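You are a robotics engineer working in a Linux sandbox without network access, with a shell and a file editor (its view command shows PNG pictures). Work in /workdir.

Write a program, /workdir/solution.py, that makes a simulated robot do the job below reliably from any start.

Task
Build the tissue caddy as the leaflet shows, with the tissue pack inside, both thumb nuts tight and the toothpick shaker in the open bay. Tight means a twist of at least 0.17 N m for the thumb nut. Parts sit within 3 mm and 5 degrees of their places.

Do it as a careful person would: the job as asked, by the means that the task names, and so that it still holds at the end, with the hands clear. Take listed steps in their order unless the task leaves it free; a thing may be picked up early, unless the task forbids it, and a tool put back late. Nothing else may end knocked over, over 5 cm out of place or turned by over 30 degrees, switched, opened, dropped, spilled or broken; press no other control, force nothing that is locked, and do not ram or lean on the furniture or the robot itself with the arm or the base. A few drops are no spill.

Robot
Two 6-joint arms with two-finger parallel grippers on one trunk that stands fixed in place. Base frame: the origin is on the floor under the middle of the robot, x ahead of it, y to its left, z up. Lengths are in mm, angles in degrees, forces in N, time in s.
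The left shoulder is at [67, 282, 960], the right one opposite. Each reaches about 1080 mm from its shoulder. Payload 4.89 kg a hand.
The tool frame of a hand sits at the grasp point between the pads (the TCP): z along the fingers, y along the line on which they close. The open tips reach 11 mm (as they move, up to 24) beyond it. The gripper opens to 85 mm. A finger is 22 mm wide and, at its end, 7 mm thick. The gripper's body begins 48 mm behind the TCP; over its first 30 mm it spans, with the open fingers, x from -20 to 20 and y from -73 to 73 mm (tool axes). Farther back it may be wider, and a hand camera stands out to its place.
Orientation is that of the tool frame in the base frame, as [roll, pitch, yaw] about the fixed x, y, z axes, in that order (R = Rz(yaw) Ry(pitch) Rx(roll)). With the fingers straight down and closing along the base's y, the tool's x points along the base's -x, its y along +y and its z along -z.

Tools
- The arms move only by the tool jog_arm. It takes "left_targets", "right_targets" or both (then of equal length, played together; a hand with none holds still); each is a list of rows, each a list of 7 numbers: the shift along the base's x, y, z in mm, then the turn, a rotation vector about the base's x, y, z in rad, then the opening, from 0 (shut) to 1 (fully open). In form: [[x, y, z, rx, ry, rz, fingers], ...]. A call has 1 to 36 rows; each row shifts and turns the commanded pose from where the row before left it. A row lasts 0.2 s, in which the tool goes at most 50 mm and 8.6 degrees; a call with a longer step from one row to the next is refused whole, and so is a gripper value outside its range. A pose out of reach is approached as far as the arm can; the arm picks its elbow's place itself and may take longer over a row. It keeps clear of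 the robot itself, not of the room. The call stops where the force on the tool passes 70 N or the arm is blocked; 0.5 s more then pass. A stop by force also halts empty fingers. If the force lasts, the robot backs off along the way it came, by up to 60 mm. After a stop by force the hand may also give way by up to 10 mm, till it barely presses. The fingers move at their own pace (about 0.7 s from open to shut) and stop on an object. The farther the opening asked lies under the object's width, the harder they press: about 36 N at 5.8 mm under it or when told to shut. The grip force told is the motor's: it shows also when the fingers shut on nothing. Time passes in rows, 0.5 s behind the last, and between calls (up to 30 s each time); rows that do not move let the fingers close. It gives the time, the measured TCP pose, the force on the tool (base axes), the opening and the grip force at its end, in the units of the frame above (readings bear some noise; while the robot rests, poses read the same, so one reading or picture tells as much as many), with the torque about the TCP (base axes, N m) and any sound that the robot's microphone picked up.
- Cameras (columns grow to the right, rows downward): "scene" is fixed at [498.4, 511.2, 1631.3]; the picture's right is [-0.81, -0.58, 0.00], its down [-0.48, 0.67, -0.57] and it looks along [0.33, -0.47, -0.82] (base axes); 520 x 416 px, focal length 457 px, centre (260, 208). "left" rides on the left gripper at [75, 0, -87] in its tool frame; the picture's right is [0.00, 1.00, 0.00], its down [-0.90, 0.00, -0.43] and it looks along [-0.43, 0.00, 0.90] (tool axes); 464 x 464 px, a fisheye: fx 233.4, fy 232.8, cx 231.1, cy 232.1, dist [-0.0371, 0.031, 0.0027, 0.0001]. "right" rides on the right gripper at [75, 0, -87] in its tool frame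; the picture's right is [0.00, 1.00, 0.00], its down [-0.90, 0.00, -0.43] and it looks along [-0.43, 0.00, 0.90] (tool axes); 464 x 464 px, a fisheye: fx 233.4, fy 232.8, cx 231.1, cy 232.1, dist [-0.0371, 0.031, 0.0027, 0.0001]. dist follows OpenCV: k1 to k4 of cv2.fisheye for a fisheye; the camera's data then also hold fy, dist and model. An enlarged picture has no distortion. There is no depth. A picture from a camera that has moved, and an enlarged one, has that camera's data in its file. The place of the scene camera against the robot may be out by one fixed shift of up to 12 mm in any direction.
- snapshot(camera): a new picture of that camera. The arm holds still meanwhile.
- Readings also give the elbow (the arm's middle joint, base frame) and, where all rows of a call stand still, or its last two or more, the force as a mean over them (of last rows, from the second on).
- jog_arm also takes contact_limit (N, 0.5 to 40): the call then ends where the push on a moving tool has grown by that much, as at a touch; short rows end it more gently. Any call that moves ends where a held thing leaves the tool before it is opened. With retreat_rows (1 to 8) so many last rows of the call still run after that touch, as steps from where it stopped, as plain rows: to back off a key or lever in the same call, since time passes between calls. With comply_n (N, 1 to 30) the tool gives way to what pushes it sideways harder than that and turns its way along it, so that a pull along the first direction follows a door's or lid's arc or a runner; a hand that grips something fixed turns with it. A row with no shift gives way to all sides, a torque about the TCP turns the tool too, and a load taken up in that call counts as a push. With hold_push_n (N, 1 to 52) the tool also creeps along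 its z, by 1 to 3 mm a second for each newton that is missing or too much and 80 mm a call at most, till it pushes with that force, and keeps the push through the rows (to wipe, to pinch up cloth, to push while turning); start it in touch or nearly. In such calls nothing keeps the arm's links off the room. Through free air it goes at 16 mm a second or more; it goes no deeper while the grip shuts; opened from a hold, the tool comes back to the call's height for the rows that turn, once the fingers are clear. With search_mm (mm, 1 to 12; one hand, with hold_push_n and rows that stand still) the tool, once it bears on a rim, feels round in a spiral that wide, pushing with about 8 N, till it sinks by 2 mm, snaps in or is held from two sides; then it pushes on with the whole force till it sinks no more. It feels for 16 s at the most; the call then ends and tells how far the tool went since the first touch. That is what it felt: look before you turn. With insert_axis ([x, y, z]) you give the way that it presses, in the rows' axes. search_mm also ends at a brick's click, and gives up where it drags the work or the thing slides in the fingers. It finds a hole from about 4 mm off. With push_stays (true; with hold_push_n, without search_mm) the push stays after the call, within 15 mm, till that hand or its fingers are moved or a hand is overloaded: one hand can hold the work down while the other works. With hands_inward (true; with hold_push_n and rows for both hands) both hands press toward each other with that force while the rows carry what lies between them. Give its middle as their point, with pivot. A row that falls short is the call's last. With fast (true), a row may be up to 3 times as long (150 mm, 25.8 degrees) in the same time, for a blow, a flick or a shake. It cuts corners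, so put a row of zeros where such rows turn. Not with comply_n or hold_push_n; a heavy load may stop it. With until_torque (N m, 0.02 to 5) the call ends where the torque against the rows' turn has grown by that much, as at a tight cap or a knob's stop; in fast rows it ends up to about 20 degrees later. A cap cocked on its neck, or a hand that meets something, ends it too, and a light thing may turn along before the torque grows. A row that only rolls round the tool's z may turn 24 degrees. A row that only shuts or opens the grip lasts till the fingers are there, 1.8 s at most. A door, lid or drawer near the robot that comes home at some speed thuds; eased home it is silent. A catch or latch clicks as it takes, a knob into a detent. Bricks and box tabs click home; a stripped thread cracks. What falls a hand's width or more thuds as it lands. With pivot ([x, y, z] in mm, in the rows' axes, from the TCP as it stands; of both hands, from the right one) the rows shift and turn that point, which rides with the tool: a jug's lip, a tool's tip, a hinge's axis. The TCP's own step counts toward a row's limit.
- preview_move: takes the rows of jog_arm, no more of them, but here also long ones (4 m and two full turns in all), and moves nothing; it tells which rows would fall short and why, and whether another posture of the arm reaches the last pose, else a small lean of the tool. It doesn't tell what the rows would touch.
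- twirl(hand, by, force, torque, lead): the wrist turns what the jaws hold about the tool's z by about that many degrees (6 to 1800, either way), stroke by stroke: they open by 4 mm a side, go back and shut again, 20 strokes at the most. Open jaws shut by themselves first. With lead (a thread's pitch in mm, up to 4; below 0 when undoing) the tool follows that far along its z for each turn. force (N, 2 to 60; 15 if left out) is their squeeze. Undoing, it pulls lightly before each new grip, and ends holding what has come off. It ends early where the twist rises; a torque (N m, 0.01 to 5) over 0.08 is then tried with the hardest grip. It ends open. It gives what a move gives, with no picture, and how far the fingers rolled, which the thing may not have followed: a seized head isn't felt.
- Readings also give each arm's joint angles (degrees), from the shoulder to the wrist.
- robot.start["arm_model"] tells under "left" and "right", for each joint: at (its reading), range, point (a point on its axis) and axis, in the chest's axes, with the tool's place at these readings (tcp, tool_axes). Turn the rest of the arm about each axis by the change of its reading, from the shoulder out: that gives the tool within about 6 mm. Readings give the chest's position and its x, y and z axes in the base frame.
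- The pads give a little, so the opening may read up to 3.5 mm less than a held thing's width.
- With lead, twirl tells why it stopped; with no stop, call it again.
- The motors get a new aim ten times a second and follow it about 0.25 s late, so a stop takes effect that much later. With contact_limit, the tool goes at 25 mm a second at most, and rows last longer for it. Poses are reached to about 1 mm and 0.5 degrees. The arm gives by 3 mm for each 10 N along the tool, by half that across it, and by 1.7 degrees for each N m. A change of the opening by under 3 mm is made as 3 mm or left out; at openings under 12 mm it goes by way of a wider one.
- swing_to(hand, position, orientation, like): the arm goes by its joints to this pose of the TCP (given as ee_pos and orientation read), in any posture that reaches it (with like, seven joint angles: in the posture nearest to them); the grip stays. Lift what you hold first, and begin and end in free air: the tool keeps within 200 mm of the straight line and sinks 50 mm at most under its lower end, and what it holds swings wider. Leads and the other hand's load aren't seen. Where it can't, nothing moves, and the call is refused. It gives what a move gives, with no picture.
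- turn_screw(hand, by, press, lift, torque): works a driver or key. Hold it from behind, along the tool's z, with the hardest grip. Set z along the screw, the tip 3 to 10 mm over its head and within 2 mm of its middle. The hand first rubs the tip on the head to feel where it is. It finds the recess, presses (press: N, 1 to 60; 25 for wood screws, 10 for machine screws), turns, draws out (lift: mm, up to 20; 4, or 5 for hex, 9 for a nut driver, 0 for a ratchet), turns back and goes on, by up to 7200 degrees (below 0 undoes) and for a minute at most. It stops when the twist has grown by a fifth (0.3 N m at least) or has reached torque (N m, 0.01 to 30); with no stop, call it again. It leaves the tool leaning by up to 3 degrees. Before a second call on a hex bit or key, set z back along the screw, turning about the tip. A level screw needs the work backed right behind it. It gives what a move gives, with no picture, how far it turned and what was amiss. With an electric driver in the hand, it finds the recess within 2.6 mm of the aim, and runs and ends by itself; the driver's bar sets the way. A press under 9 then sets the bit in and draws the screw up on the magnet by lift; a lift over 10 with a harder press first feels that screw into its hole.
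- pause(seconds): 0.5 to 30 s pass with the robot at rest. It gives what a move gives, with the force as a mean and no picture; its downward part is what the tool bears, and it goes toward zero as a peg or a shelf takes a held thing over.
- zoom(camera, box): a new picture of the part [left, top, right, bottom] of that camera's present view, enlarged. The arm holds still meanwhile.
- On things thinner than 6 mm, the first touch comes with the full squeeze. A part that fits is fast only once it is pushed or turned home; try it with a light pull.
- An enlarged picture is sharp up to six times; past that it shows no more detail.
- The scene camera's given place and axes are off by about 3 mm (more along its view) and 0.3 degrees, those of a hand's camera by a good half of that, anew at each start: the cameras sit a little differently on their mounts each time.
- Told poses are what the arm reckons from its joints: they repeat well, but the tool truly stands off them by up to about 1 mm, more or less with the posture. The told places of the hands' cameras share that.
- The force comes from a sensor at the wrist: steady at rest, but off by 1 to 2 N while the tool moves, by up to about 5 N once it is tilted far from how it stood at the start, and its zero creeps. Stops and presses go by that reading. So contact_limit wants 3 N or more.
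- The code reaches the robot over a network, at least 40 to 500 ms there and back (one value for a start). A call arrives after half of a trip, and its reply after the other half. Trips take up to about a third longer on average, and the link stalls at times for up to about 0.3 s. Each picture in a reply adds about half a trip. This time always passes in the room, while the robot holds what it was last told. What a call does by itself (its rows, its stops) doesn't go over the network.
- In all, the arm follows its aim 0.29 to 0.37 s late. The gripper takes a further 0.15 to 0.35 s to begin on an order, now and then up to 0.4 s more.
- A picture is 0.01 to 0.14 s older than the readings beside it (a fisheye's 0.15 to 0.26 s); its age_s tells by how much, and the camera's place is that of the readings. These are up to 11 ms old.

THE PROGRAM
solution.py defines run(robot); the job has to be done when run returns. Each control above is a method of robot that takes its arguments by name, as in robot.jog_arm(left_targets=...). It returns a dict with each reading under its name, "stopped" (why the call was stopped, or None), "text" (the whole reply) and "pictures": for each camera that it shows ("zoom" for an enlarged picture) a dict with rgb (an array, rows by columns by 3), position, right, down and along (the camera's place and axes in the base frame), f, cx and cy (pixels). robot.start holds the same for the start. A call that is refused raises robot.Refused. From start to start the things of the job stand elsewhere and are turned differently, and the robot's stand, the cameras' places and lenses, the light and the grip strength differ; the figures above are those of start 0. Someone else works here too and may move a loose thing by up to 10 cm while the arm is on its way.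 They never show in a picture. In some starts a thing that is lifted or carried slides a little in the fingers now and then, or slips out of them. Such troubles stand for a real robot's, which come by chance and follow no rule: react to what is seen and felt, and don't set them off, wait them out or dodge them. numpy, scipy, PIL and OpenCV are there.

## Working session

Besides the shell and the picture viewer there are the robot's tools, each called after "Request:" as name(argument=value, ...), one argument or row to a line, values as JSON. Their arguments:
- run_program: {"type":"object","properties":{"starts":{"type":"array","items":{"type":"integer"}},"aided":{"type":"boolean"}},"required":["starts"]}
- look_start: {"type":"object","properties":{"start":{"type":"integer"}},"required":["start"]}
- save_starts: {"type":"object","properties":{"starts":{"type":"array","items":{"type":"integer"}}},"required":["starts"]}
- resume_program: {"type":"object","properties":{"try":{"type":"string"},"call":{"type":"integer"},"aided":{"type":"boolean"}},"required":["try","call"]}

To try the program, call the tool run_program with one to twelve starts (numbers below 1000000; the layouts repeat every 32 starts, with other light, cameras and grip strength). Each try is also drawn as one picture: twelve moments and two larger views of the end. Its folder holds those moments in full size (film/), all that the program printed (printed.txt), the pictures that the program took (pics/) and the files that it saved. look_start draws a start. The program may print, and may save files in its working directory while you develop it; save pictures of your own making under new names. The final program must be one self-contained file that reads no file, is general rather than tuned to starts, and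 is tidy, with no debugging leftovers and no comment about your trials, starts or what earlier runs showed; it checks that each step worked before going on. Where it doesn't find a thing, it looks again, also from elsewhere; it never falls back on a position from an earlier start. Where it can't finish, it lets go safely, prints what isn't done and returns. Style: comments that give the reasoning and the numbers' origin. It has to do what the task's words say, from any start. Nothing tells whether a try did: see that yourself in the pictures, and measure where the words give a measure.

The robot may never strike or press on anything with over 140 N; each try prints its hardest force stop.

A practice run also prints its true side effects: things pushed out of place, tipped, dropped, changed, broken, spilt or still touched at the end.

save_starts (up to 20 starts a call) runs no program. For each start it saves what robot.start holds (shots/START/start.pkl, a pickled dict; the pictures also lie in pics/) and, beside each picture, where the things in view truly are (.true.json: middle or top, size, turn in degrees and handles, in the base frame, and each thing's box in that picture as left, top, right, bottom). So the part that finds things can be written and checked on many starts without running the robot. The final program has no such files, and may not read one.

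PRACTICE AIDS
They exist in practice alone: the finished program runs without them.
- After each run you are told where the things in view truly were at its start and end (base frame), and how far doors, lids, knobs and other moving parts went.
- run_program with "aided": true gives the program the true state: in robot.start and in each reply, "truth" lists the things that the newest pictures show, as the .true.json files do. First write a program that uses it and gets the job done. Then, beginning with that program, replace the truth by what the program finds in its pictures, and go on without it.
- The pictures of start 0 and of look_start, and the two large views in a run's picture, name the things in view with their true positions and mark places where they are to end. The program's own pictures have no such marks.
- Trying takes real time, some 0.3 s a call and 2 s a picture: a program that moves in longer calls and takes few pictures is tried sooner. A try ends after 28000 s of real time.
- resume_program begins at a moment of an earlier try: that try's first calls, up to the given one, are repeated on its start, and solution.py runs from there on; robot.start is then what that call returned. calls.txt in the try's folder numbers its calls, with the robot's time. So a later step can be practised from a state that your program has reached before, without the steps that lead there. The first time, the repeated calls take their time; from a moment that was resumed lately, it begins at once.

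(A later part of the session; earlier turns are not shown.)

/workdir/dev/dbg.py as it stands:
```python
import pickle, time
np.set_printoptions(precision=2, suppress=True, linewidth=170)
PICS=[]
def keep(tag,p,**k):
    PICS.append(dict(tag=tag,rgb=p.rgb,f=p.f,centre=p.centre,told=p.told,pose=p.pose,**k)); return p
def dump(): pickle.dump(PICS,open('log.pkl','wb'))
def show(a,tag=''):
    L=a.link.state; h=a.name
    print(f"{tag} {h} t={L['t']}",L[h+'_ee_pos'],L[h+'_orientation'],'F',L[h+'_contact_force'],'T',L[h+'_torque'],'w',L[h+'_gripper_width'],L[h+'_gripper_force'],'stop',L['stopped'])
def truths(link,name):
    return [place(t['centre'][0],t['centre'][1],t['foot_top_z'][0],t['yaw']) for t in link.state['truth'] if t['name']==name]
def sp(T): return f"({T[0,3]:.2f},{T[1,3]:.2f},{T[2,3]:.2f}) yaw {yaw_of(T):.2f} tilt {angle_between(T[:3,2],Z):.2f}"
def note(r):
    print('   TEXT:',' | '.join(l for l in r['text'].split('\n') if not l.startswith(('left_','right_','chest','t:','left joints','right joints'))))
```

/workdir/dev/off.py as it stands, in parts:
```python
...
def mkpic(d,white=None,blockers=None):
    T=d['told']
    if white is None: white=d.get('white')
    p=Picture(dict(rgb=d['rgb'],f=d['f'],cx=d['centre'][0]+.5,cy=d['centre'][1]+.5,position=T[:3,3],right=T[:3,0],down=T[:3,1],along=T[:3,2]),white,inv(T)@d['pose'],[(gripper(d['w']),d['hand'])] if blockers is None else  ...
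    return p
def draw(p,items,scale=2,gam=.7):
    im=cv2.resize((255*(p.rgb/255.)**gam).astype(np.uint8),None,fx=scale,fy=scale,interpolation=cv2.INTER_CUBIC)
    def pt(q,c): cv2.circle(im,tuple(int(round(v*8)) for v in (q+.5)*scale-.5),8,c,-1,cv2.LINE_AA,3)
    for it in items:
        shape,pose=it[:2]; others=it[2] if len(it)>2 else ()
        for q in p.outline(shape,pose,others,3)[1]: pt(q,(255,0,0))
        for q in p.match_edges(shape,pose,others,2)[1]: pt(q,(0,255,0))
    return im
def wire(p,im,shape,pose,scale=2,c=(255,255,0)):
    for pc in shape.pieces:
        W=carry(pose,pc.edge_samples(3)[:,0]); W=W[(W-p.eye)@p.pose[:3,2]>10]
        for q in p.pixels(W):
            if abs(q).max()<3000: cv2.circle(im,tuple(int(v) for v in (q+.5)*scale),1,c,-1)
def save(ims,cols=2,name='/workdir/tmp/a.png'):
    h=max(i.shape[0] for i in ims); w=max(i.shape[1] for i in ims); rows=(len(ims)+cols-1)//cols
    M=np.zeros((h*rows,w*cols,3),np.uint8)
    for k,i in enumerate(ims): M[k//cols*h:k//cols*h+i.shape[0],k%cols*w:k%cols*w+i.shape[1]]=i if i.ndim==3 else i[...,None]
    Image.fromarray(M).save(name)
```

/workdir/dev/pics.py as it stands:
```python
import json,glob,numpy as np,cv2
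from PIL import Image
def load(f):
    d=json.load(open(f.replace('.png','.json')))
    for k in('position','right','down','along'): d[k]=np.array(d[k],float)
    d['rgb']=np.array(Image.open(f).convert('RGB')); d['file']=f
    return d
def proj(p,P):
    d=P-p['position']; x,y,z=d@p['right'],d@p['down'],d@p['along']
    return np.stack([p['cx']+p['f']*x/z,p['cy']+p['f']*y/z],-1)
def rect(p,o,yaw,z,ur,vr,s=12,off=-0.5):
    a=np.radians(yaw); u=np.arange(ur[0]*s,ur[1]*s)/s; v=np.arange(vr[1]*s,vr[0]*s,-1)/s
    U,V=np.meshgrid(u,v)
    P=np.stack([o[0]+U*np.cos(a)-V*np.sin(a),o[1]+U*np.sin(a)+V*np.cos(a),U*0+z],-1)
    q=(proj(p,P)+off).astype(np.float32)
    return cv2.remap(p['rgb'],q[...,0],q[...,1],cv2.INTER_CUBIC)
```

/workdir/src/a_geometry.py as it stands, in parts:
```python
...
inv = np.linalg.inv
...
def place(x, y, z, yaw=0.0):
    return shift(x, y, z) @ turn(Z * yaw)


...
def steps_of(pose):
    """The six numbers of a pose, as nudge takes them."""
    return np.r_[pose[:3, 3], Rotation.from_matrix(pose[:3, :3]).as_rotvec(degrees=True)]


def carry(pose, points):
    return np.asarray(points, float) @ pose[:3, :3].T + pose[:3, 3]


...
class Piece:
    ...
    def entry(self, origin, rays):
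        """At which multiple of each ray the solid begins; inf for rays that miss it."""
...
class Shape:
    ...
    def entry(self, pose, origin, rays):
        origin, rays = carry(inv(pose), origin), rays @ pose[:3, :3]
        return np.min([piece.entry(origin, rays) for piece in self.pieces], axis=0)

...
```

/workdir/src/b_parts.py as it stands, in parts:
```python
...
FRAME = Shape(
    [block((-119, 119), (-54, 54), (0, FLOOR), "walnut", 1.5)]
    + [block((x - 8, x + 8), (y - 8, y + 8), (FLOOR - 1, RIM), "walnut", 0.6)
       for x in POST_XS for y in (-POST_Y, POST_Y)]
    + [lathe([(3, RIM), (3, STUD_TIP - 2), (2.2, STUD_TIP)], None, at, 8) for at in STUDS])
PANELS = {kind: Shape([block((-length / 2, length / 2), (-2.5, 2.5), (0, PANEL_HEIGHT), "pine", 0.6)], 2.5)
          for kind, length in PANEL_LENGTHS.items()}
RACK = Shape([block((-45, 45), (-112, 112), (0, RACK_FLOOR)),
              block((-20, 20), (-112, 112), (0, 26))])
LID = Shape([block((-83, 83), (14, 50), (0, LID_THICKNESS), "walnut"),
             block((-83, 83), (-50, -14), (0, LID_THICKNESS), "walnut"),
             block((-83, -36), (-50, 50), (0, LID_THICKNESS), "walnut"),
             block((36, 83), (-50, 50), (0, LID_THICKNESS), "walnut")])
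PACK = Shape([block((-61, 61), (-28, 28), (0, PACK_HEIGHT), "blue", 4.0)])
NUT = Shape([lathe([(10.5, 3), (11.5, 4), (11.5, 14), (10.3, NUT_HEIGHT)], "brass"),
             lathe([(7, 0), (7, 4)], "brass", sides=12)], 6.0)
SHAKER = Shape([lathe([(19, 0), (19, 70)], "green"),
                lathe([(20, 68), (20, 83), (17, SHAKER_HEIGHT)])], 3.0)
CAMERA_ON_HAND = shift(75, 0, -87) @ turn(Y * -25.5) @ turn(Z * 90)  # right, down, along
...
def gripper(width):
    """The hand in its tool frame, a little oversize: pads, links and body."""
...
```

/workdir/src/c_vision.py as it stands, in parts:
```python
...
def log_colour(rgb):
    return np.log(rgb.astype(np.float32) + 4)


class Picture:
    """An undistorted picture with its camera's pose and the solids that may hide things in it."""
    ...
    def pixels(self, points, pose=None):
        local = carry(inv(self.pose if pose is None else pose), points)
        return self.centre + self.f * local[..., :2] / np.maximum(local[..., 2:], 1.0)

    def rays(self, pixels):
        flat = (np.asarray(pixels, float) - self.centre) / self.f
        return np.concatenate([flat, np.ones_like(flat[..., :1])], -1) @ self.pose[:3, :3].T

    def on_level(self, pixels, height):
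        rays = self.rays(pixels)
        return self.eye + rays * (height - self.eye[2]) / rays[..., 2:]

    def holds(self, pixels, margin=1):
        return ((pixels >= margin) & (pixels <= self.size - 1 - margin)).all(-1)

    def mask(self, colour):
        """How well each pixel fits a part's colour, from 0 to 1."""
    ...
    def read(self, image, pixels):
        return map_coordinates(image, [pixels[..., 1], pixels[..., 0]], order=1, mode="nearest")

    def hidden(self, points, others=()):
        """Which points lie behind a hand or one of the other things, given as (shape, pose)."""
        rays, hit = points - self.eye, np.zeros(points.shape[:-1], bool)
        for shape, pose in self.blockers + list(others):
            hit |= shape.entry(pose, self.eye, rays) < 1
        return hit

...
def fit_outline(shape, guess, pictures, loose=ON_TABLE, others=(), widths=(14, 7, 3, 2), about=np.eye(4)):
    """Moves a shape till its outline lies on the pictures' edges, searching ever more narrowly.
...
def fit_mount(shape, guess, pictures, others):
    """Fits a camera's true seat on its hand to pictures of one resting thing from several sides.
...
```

View /workdir/tmp/a.png

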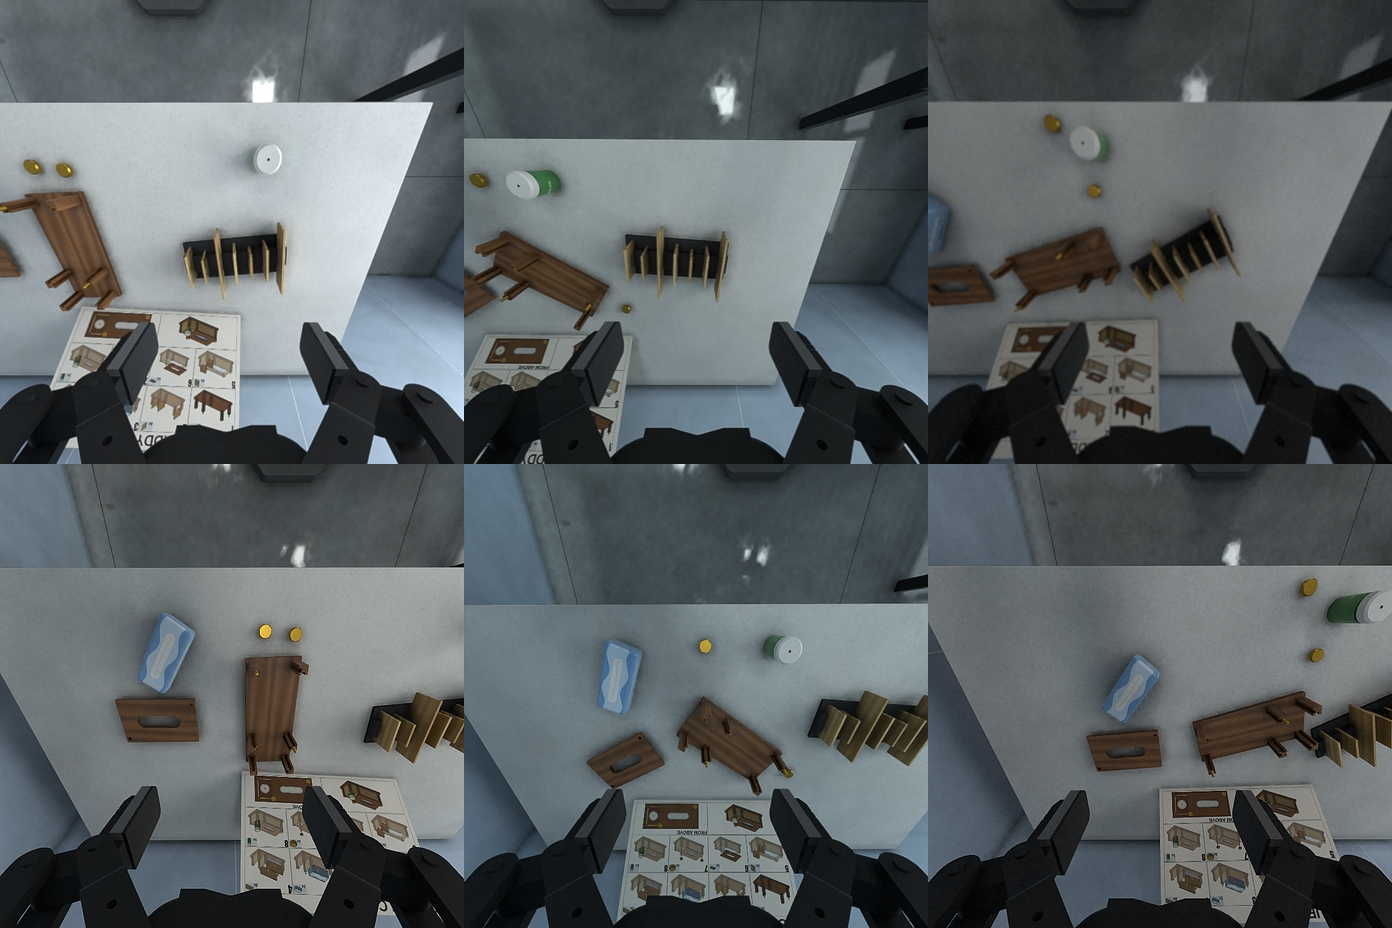

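View /workdir/tmp/b.png

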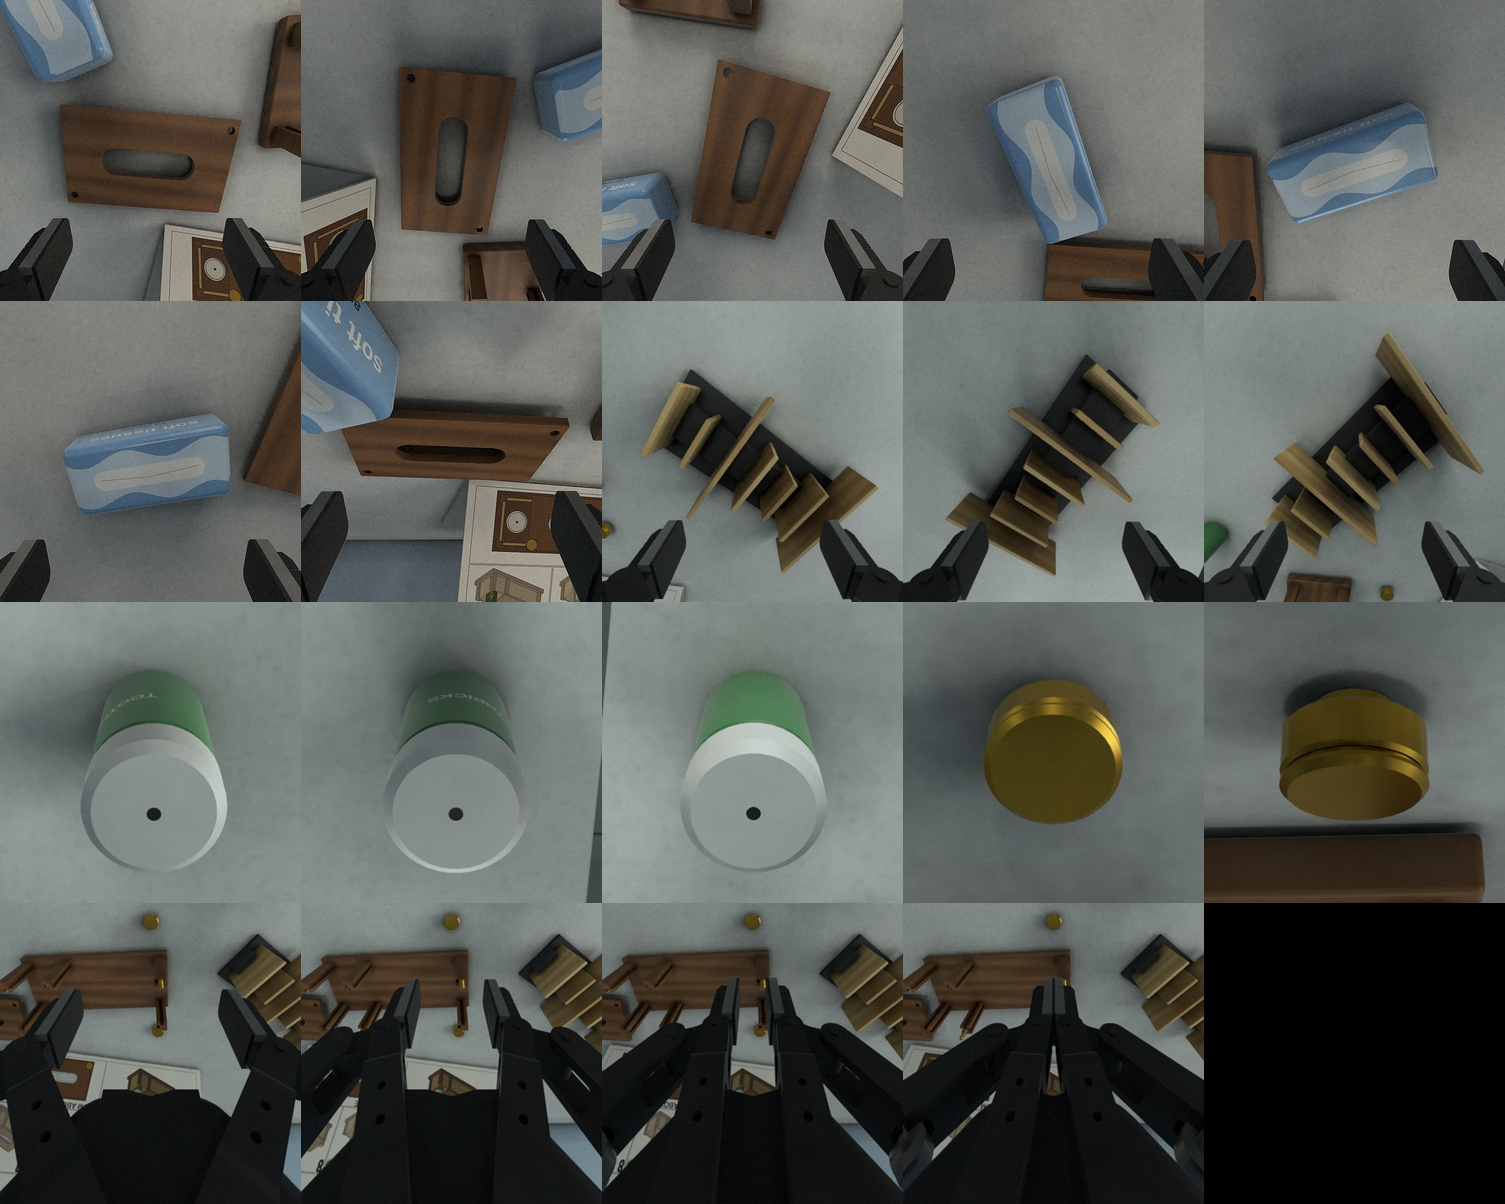

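```bash
cd /workdir; cat > tmp/t.py <<'E'
import json,glob,numpy as np
for s in range(16):
    T={}
    for f in glob.glob(f'shots/{s}/pics/*.true.json'):
        for t in json.load(open(f))['things']: T[t['name'],tuple(t['centre'])]=t
    far=0;out=[]
    for t in T.values():
        a=np.radians(t['yaw']); fx=t['centre'][0]+abs(np.cos(a))*t['size'][0]/2+abs(np.sin(a))*t['size'][1]/2
        if t['name'] in('caddy frame','slotted lid','toothpick shaker','thumb nut','tissue pack'): out.append(f"{t['name'][:5]} {t['centre'][0]:.0f},{t['centre'][1]:.0f},{t['yaw']:.0f}")
        if t['name']=='leaflet': out.append(str((t['centre'],t['size'],t['yaw'],t['tilt'])))
    print(s,' | '.join(sorted(out)))
E
python3 tmp/t.py
cat > tmp/t.py <<'E'
exec(open('/workdir/dev/off.py').read())
exec(open('/workdir/dev/pics.py').read())
fs=sorted(glob.glob('runs/007_start12/pics/0*_zoom.png'))
for i,f in enumerate(fs): 
    d=load(f); print(i,f[-12:],d['position'],round(d['f']))
print(json.load(open('shots/12/pics/000_scene.true.json')))
E
python3 tmp/t.py | cut -c1-2500
```

```text
0 caddy 848,42,-98 | slott 875,-266,-62 | thumb 711,244,-73 | thumb 946,-32,-94 | tissu 686,-110,-141 | tooth 1000,28,18
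1 caddy 879,-28,-86 | slott 933,-326,-58 | thumb 689,90,-146 | thumb 985,17,95 | tissu 787,-246,-93 | tooth 751,-19,64
2 caddy 840,-125,2 | slott 850,-369,-90 | thumb 679,-149,-26 | thumb 685,-93,150 | tissu 717,-331,147 | tooth 669,266,66
3 caddy 861,-48,-90 | slott 895,-273,-88 | thumb 742,-52,128 | thumb 750,-156,8 | tissu 734,-257,-127 | tooth 698,126,93
4 caddy 910,-130,-125 | slott 960,-388,-61 | thumb 1000,29,-177 | thumb 704,-194,-124 | tissu 758,-360,-21 | tooth 706,-65,128
5 caddy 811,-102,-175 | slott 892,-280,-89 | thumb 650,-208,-87 | thumb 794,17,115 | tissu 733,-321,-42 | tooth 953,264,91
6 caddy 880,-64,-91 | slott 881,-355,-120 | thumb 671,125,-155 | thumb 983,-195,70 | tissu 736,-49,58 | tooth 653,-205,18
7 caddy 895,-79,104 | slott 913,-355,-107 | thumb 667,-47,-78 | thumb 872,132,151 | tissu 762,-304,74 | tooth 723,-81,10
8 caddy 978,-121,-98 | slott 951,-363,-102 | thumb 755,-426,-66 | thumb 856,100,-171 | tissu 816,-324,-71 | tooth 791,-63,62
9 caddy 874,-11,107 | slott 929,-296,-85 | thumb 619,32,92 | thumb 720,84,-68 | tissu 780,-272,-38 | tooth 649,101,-107
10 caddy 915,-84,93 | slott 920,-365,-83 | thumb 641,-156,-104 | thumb 664,222,1 | tissu 660,-306,-74 | tooth 764,-126,-97
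11 caddy 860,-37,-104 | slott 847,-313,-105 | thumb 1006,-211,177 | thumb 671,30,-31 | tissu 690,-245,-137 | tooth 967,142,45
12 caddy 820,-103,-87 | slott 895,-334,-95 | thumb 714,-12,134 | thumb 934,1,-52 | tissu 754,-409,-160 | tooth 648,78,-32
13 caddy 794,-21,169 | slott 948,-342,-74 | thumb 669,-287,169 | thumb 924,-154,160 | tissu 775,-208,88 | tooth 984,41,-151
14 caddy 882,-8,-85 | slott 899,-282,-76 | thumb 683,17,-23 | thumb 736,166,168 | tissu 726,-265,165 | tooth 718,-43,-10
15 caddy 910,27,97 | slott 926,-218,-121 | thumb 746,63,-89 | thumb 788,50,175 | tissu 758,-260,69 | tooth 719,-114,128
0 002_zoom.png [ 820.1 -333.7  968.4] 344
1 005_zoom.png [ 895.5 -408.9  968.1] 343
2 008_zoom.png [ 882.4 -260.1  967.9] 343
3 010_zoom.png [ 679. -409.  988.] 444
4 013_zoom.png [ 754.9 -484.   988.2] 443
5 016_zoom.png [ 740.9 -335.1  987.8] 444
6 019_zoom.png [ 673.6 -334.3  880.1] 465
7 023_zoom.png [762.5 219.3 977.1] 299
8 026_zoom.png [837.6 144.4 977.5] 298
9 029_zoom.png [824.5 293.4 977.7] 298
10 031_zoom.png [572.2  77.9 987.5] 1026
11 034_zoom.png [648.2   3.1 987.3] 1026
12 037_zoom.png [634.9 152.  987.5] 1024
13 040_zoom.png [638.7 -11.8 877.8] 1342
14 043_zoom.png [590.4 -11.4 809.1] 1353
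15 046_zoom.png [ 638.9  -11.5 1036.8] 301
16 049_zoom.png [ 638.9  -11.5 1036.8] 301
17 051_zoom.png [ 638.9  -11.5 1036.8] 301
18 053_zoom.png [ 638.9  -11.5 1036.8] 301
{'time_s': 0.0, 'things': [{'name': 'caddy frame', 'centre': [820.0, -103.0, 787.0], 'size': [238.0, 108.0, 95.0], 'yaw': -87.0, 'tilt': 0, 'foot_top_z': [740.0, 835.0], 'box': [252, 181, 322, 265]}, {'name': 'cross panel', 'centre': [781.0, 142.0, 779.0], 'size': [71.0, 5.0, 62.0], 'yaw': -37.0, 'tilt': 0, 'foot_top_z': [748.0, 809.0], 'box': [259, 264, 280, 307]}, {'name': 'cross panel', 'centre': [838.0, 219.0, 779.0], 'size': [71.0, 5.0, 62.0], 'yaw': -37.0, 'tilt': 0, 'foot_top_z': [748.0, 809.0], 'box': [217, 280, 238, 324]}, {'name': 'cross panel', 'centre': [876.0, 271.0, 779.0], 'size': [71.0, 5.0, 62.0], 'yaw': -37.0, 'tilt': 0, 'foot_top_z': [748.0, 809.0], 'box': [188, 291, 209, 337]}, {'name': 'long panel', 'centre': [895.0, 296.0, 779.0], 'size': [141.0, 5.0, 62.0], 'yaw': -37.0, 'tilt': 0, 'foot_top_z': [748.0, 809.0], 'box': [165, 287, 202, 355]}, {'name': 'long panel', 'centre': [819.0, 194.0, 779.0], 'size': [141.0, 5.0, 62.0], 'yaw': -37.0, 'tilt': 0, 'foot_top_z': [748.0, 809.0], 'box': [223, 265, 262, 329]}, {'name': 'short panel', 'centre': [800.0, 168.0, 779.0], 'size': [51.0, 5.0, 62.0], 'yaw': -37.0, 'tilt': 0, 'foot_top_z': [748.0, 809.0], 'box': [248, 272, 263, 309]}, {'name': 'short panel', 'centre': [857.0, 245.0, 779.0], 'size': [51.0, 5.0, 62.0], 'yaw': -37.0, 'tilt': 0, 'foot_top_z': [748.0, 809.0], 'box': [205, 288, 221, 327]}, {'name': 'tissue pack', 'centre': [754.0, -409.0, 765.0], 'size': [122.0, 56.0, 50.0], 'yaw': -160.0, 'tilt': 0, 'foot_top_z': [740.0, 790.0], 'box': [324, 161, 371, 186]}, {'name': 'slotted lid', 'centre': [895.0, -334.0, 756.0], 'size': [166.0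, 100.0, 8.0], 'yaw': -95.0, 'tilt': 0, 'foot_top_z': [752.0, 760.0], 'box': [261, 163, 318, 198]}, {'name': 'toothpick shaker', 'centre': [648.0, 78.0, 783.0], 'size': [40.0, 40.0, 86.0], 'yaw': -32.0, 'tilt': 0, 'foot_top_z': [740.0, 826.0], 'box': [330, 258, 352, 302]}, {'name': 'thumb nut', 'centre': [714.0, -12.0, 747.0], 'size': [23.0, 23.0, 15.0], 'yaw': 134.0, 'tilt': 0, 'foot_top_z': [740.0, 755.0], 'box': [316, 256, 326, 266]}, {'name': 'thumb nut', 'centre': [934.0, 1.0, 747.0], 'size': [23.0, 23.0, 15.0], 'yaw': -52.0, 'tilt': 0, 'foot_top_z': [740.0, 755.0], 'box': [223, 239, 233, 249]}, {'name': 'panel stand', 'centre': [838.0, 219.0, 753.0], 'size': [224.0, 90.0, 26.0], 'yaw': -127.0, 'tilt': 0, 'foot_top_z': [740.0, 766.0], 'box': [167, 287, 288, 353]}]}
```

```bash
cd /workdir; cat > tmp/t.py <<'E'
exec(open('/workdir/dev/off.py').read())
exec(open('/workdir/dev/pics.py').read())
fs=sorted(glob.glob('runs/007_start12/pics/0*_zoom.png'))
D=[load(f) for f in fs]
wr=log_colour(np.median(D[3]['rgb'].reshape(-1,3),0)); wl=log_colour(np.median(D[7]['rgb'].reshape(-1,3),0))
P=[Picture(d,wr if i<7 else wl) for i,d in enumerate(D)]
ims=[]
def go(shape,guess,idx,others=()):
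    m,f=fit_mount(shape,guess,[P[i] for i in idx],others); print(steps_of(m),sp(f.pose),f.share,f.count)
    return m,f
m,f=go(LID,place(895,-334,752,-95),[0,1,2])
for i in range(7): P[i].pose=P[i].told@m
ims.append(draw(P[0],[(LID,f.pose)],1)); 
f=fit_outline(PACK,place(754,-409,740,-160),P[3:6]); print(sp(f.pose),f.share,f.count)
ims.append(draw(P[4],[(PACK,f.pose)],1)); ims.append((P[4].mask('blue')*255).astype(np.uint8))
f=fit_outline(SHAKER,place(648,78,740,0),P[10:13]); print(sp(f.pose),f.share,f.count)
im=draw(P[10],[(SHAKER,f.pose)],1); wire(P[10],im,SHAKER,f.pose,1); ims.append(im)
f=fit_outline(NUT,place(714,-12,740,0),P[13:15],widths=(30,14,7,3)); print(sp(f.pose),f.share,f.count)
im=draw(P[14],[(NUT,f.pose)],1); wire(P[14],im,NUT,f.pose,1); ims.append(im)
im=draw(P[8],[],1); wire(P[8],im,RACK,place(838,219,740,-37),1); ims.append(im)
ims.append((P[8].mask('pine')*255).astype(np.uint8))
ims.append((P[14].mask('brass')*255).astype(np.uint8))
ims.append(cv2.resize((255*(P[8].rgb/255.)**.35).astype(np.uint8),None,fx=1,fy=1))
save(ims,3)
E
python3 tmp/t.py
```

```text
[ 0.98 -0.23 -2.95 -0.11  0.2   0.08] (896.14,-334.11,751.94) yaw -94.91 tilt 0.03 0.9058679706601467 741
(756.92,-407.84,740.00) yaw -160.36 tilt 0.01 0.82 41
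(648.00,78.00,740.00) yaw 0.00 tilt 0.00 0.0 0
(713.04,-12.21,739.40) yaw 17.02 tilt 0.01 0.2 12
```

View /workdir/tmp/a.png

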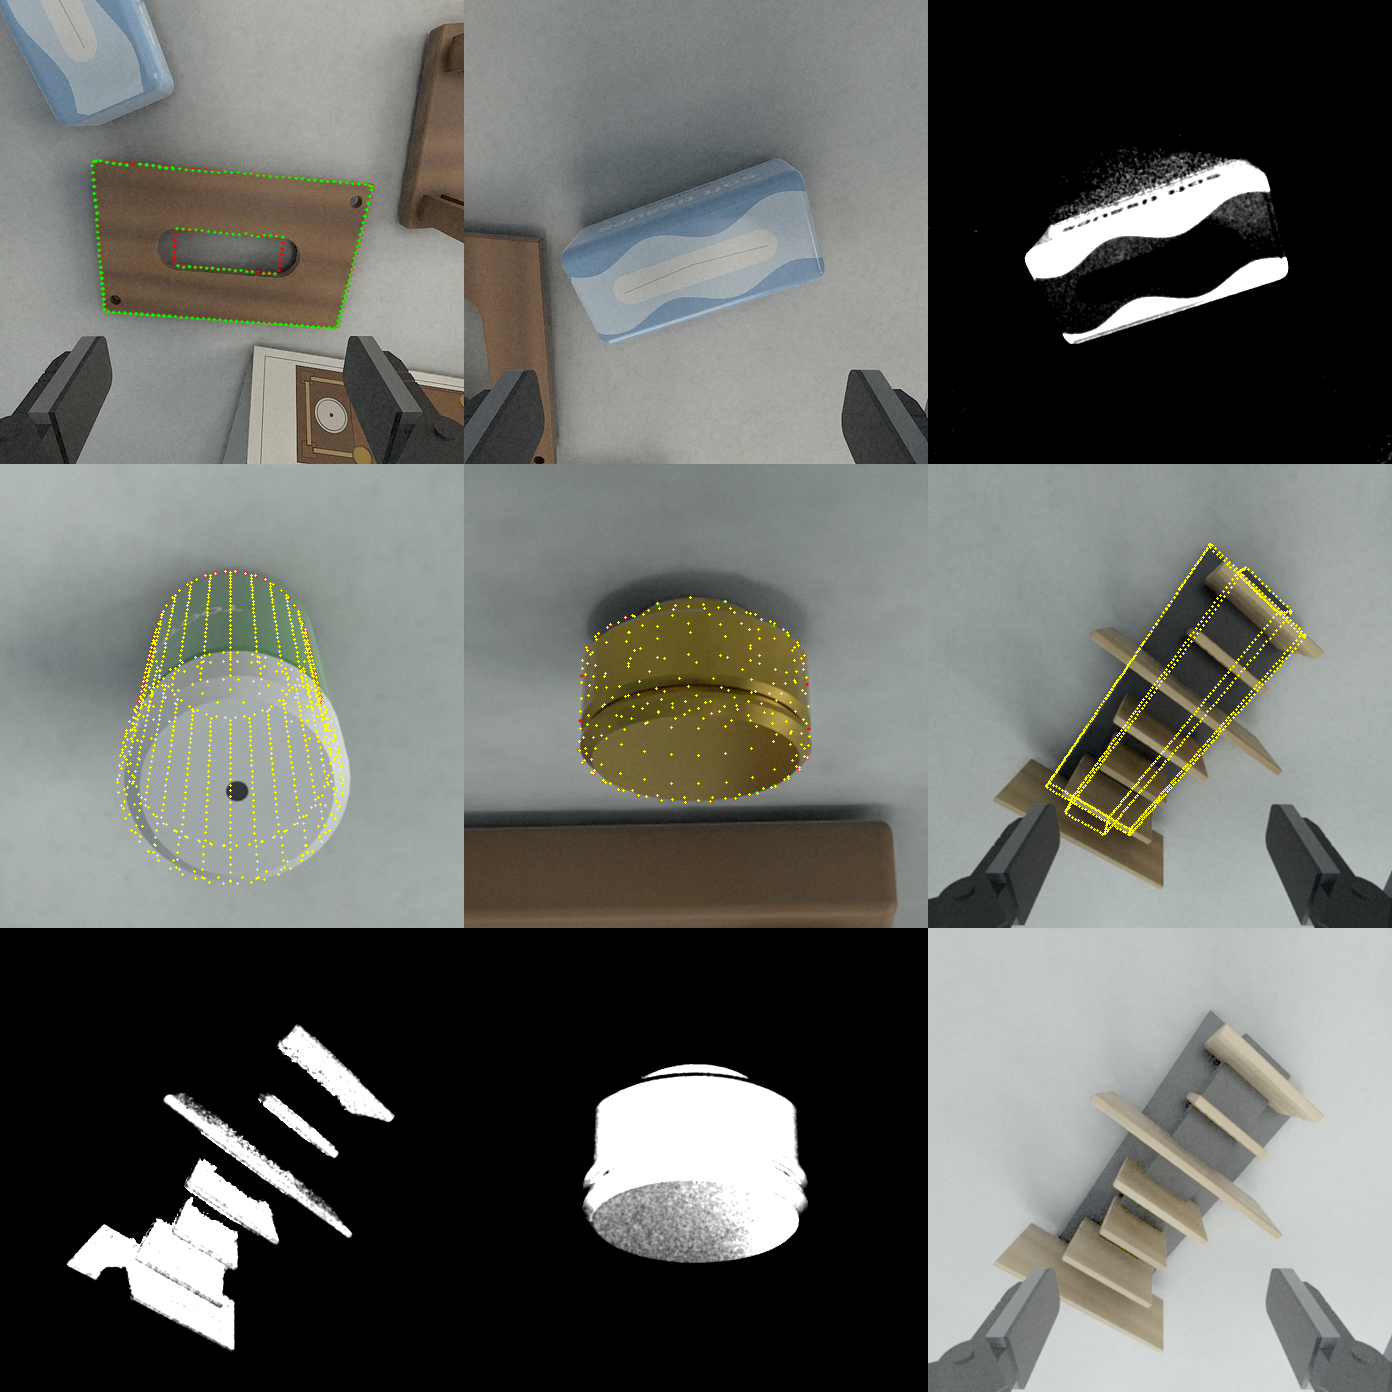

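```bash
cd /workdir; cat > dev/lab.py <<'E'
def tr_things(truth):
    out=[]
    for t in truth:
        n=t['name']; T=place(t['centre'][0],t['centre'][1],t['foot_top_z'][0],t['yaw'])
        sh={'caddy frame':FRAME,'slotted lid':LID,'tissue pack':PACK,'thumb nut':NUT,'toothpick shaker':SHAKER,'panel stand':RACK}.get(n)
        if n.endswith(' panel'): sh=PANELS[n.split()[0]]
        if n=='panel stand': T=T@place(0,0,0,90)
        if sh: out.append((n,sh,T))
    return out
def label(p,things):
    yy,xx=np.mgrid[:464:2,:464:2]; px=np.stack([xx,yy],-1).reshape(-1,2); R=p.rays(px)
    E=[];N=[]
    for n,sh,T in things:
        for pc in sh.pieces:
            E.append(pc.entry(carry(inv(T),p.eye),R@T[:3,:3])); N.append(pc.colour or ('black' if sh is RACK else 'other'))
    for sh,T in p.blockers: E.append(sh.entry(T,p.eye,R)); N.append('other')
    E=np.array(E); lab=np.array(N+['table'])[np.where(np.isinf(E.min(0)),len(N),E.argmin(0))]
    W=p.on_level(px,740); lab[(lab=='table')&((W[:,0]<660)|(W[:,0]>960)|(abs(W[:,1])>480))]='other'
    return lab.reshape(232,232)
def white_of(p):
    g=np.stack(np.meshgrid(np.arange(680,960,8),np.arange(-450,450,8),[740.]),-1).reshape(-1,3); q=p.pixels(g); q=q[p.holds(q)&~p.hidden(g)].astype(int)
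    return np.median(log_colour(p.rgb[q[:,1],q[:,0]]),0)
E
cat > tmp/t.py <<'E'
exec(open('/workdir/dev/off.py').read())
exec(open('/workdir/dev/pics.py').read()); exec(open('/workdir/dev/lab.py').read())
S={}
def add(p,th):
    lab=label(p,th); L=p.logs[::2,::2]
    for n in set(lab.ravel())-{'other'}:
        m=cv2.erode((lab==n).astype(np.uint8),np.ones((3,3)))>0
        v=L[m]; S.setdefault(n,[]).append(v[np.random.permutation(len(v))[:400]])
for s in (2,3,4,8,9,15):
    L=pickle.load(open(f'runs/014_start{s}/log.pkl','rb'))
    for d in L:
        p=mkpic(d,np.zeros(3)); w=white_of(p); p=mkpic(d,w); print(s,np.exp(w)-4,end=' ')
        add(p,tr_things(d['truth'].values()))
fs=sorted(glob.glob('runs/007_start12/pics/0*_zoom.png')); D=[load(f) for f in fs]
wr=log_colour(np.median(D[3]['rgb'].reshape(-1,3),0)); wl=log_colour(np.median(D[7]['rgb'].reshape(-1,3),0))
th=tr_things(json.load(open('shots/12/pics/000_scene.true.json'))['things'])
for i in (1,3,4,7,8,10,11,13,14):
    p=Picture(D[i],wr if i<7 else wl); p.blockers=[(gripper(85),p.told@inv(CAMERA_ON_HAND))]; add(p,th)
col=dict(walnut=(255,80,0),pine=(255,255,120),brass=(255,0,255),green=(0,255,0),blue=(0,160,255),black=(255,0,0),table=(200,200,200))
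A=np.zeros((800,700,3),np.uint8);B=A.copy()
for v in np.arange(-1,2.01,.2):
    c=(90,90,90) if abs(v)<.01 else (40,40,40)
    cv2.line(A,(int(350+v*500),0),(int(350+v*500),800),c); cv2.line(A,(0,int(620-v*400)),(700,int(620-v*400)),c);cv2.line(B,(int(350+v*300),0),(int(350+v*300),800),c)
for v in np.arange(-3,1.01,.5): cv2.line(B,(0,int(200-v*200)),(700,int(200-v*200)),(90,90,90) if v==0 else (40,40,40))
for n in ('black','walnut','pine','brass','green','blue','table'):
    V=np.concatenate(S[n]); r,g,b=V.T
    for x,y in zip(r-g,g-b): cv2.circle(A,(int(350+x*500),int(620-y*400)),0,col[n])
    for x,y in zip(r-b,g): cv2.circle(B,(int(350+x*300),int(200-y*200)),0,col[n])
save([A,B],2)
E
python3 tmp/t.py
```

```text
2 [161. 166. 169.] 2 [112. 117. 119.] 3 [158. 165. 168.] 3 [122. 132. 134.] 4 [123. 133. 134.] 4 [101. 115. 120.] 8 [154. 165. 165.] 8 [144. 148. 149.] 9 [95. 97. 98.] 9 [ 98. 103. 106.] 15 [131. 138. 139.] 15 [109. 118. 119.] 
```

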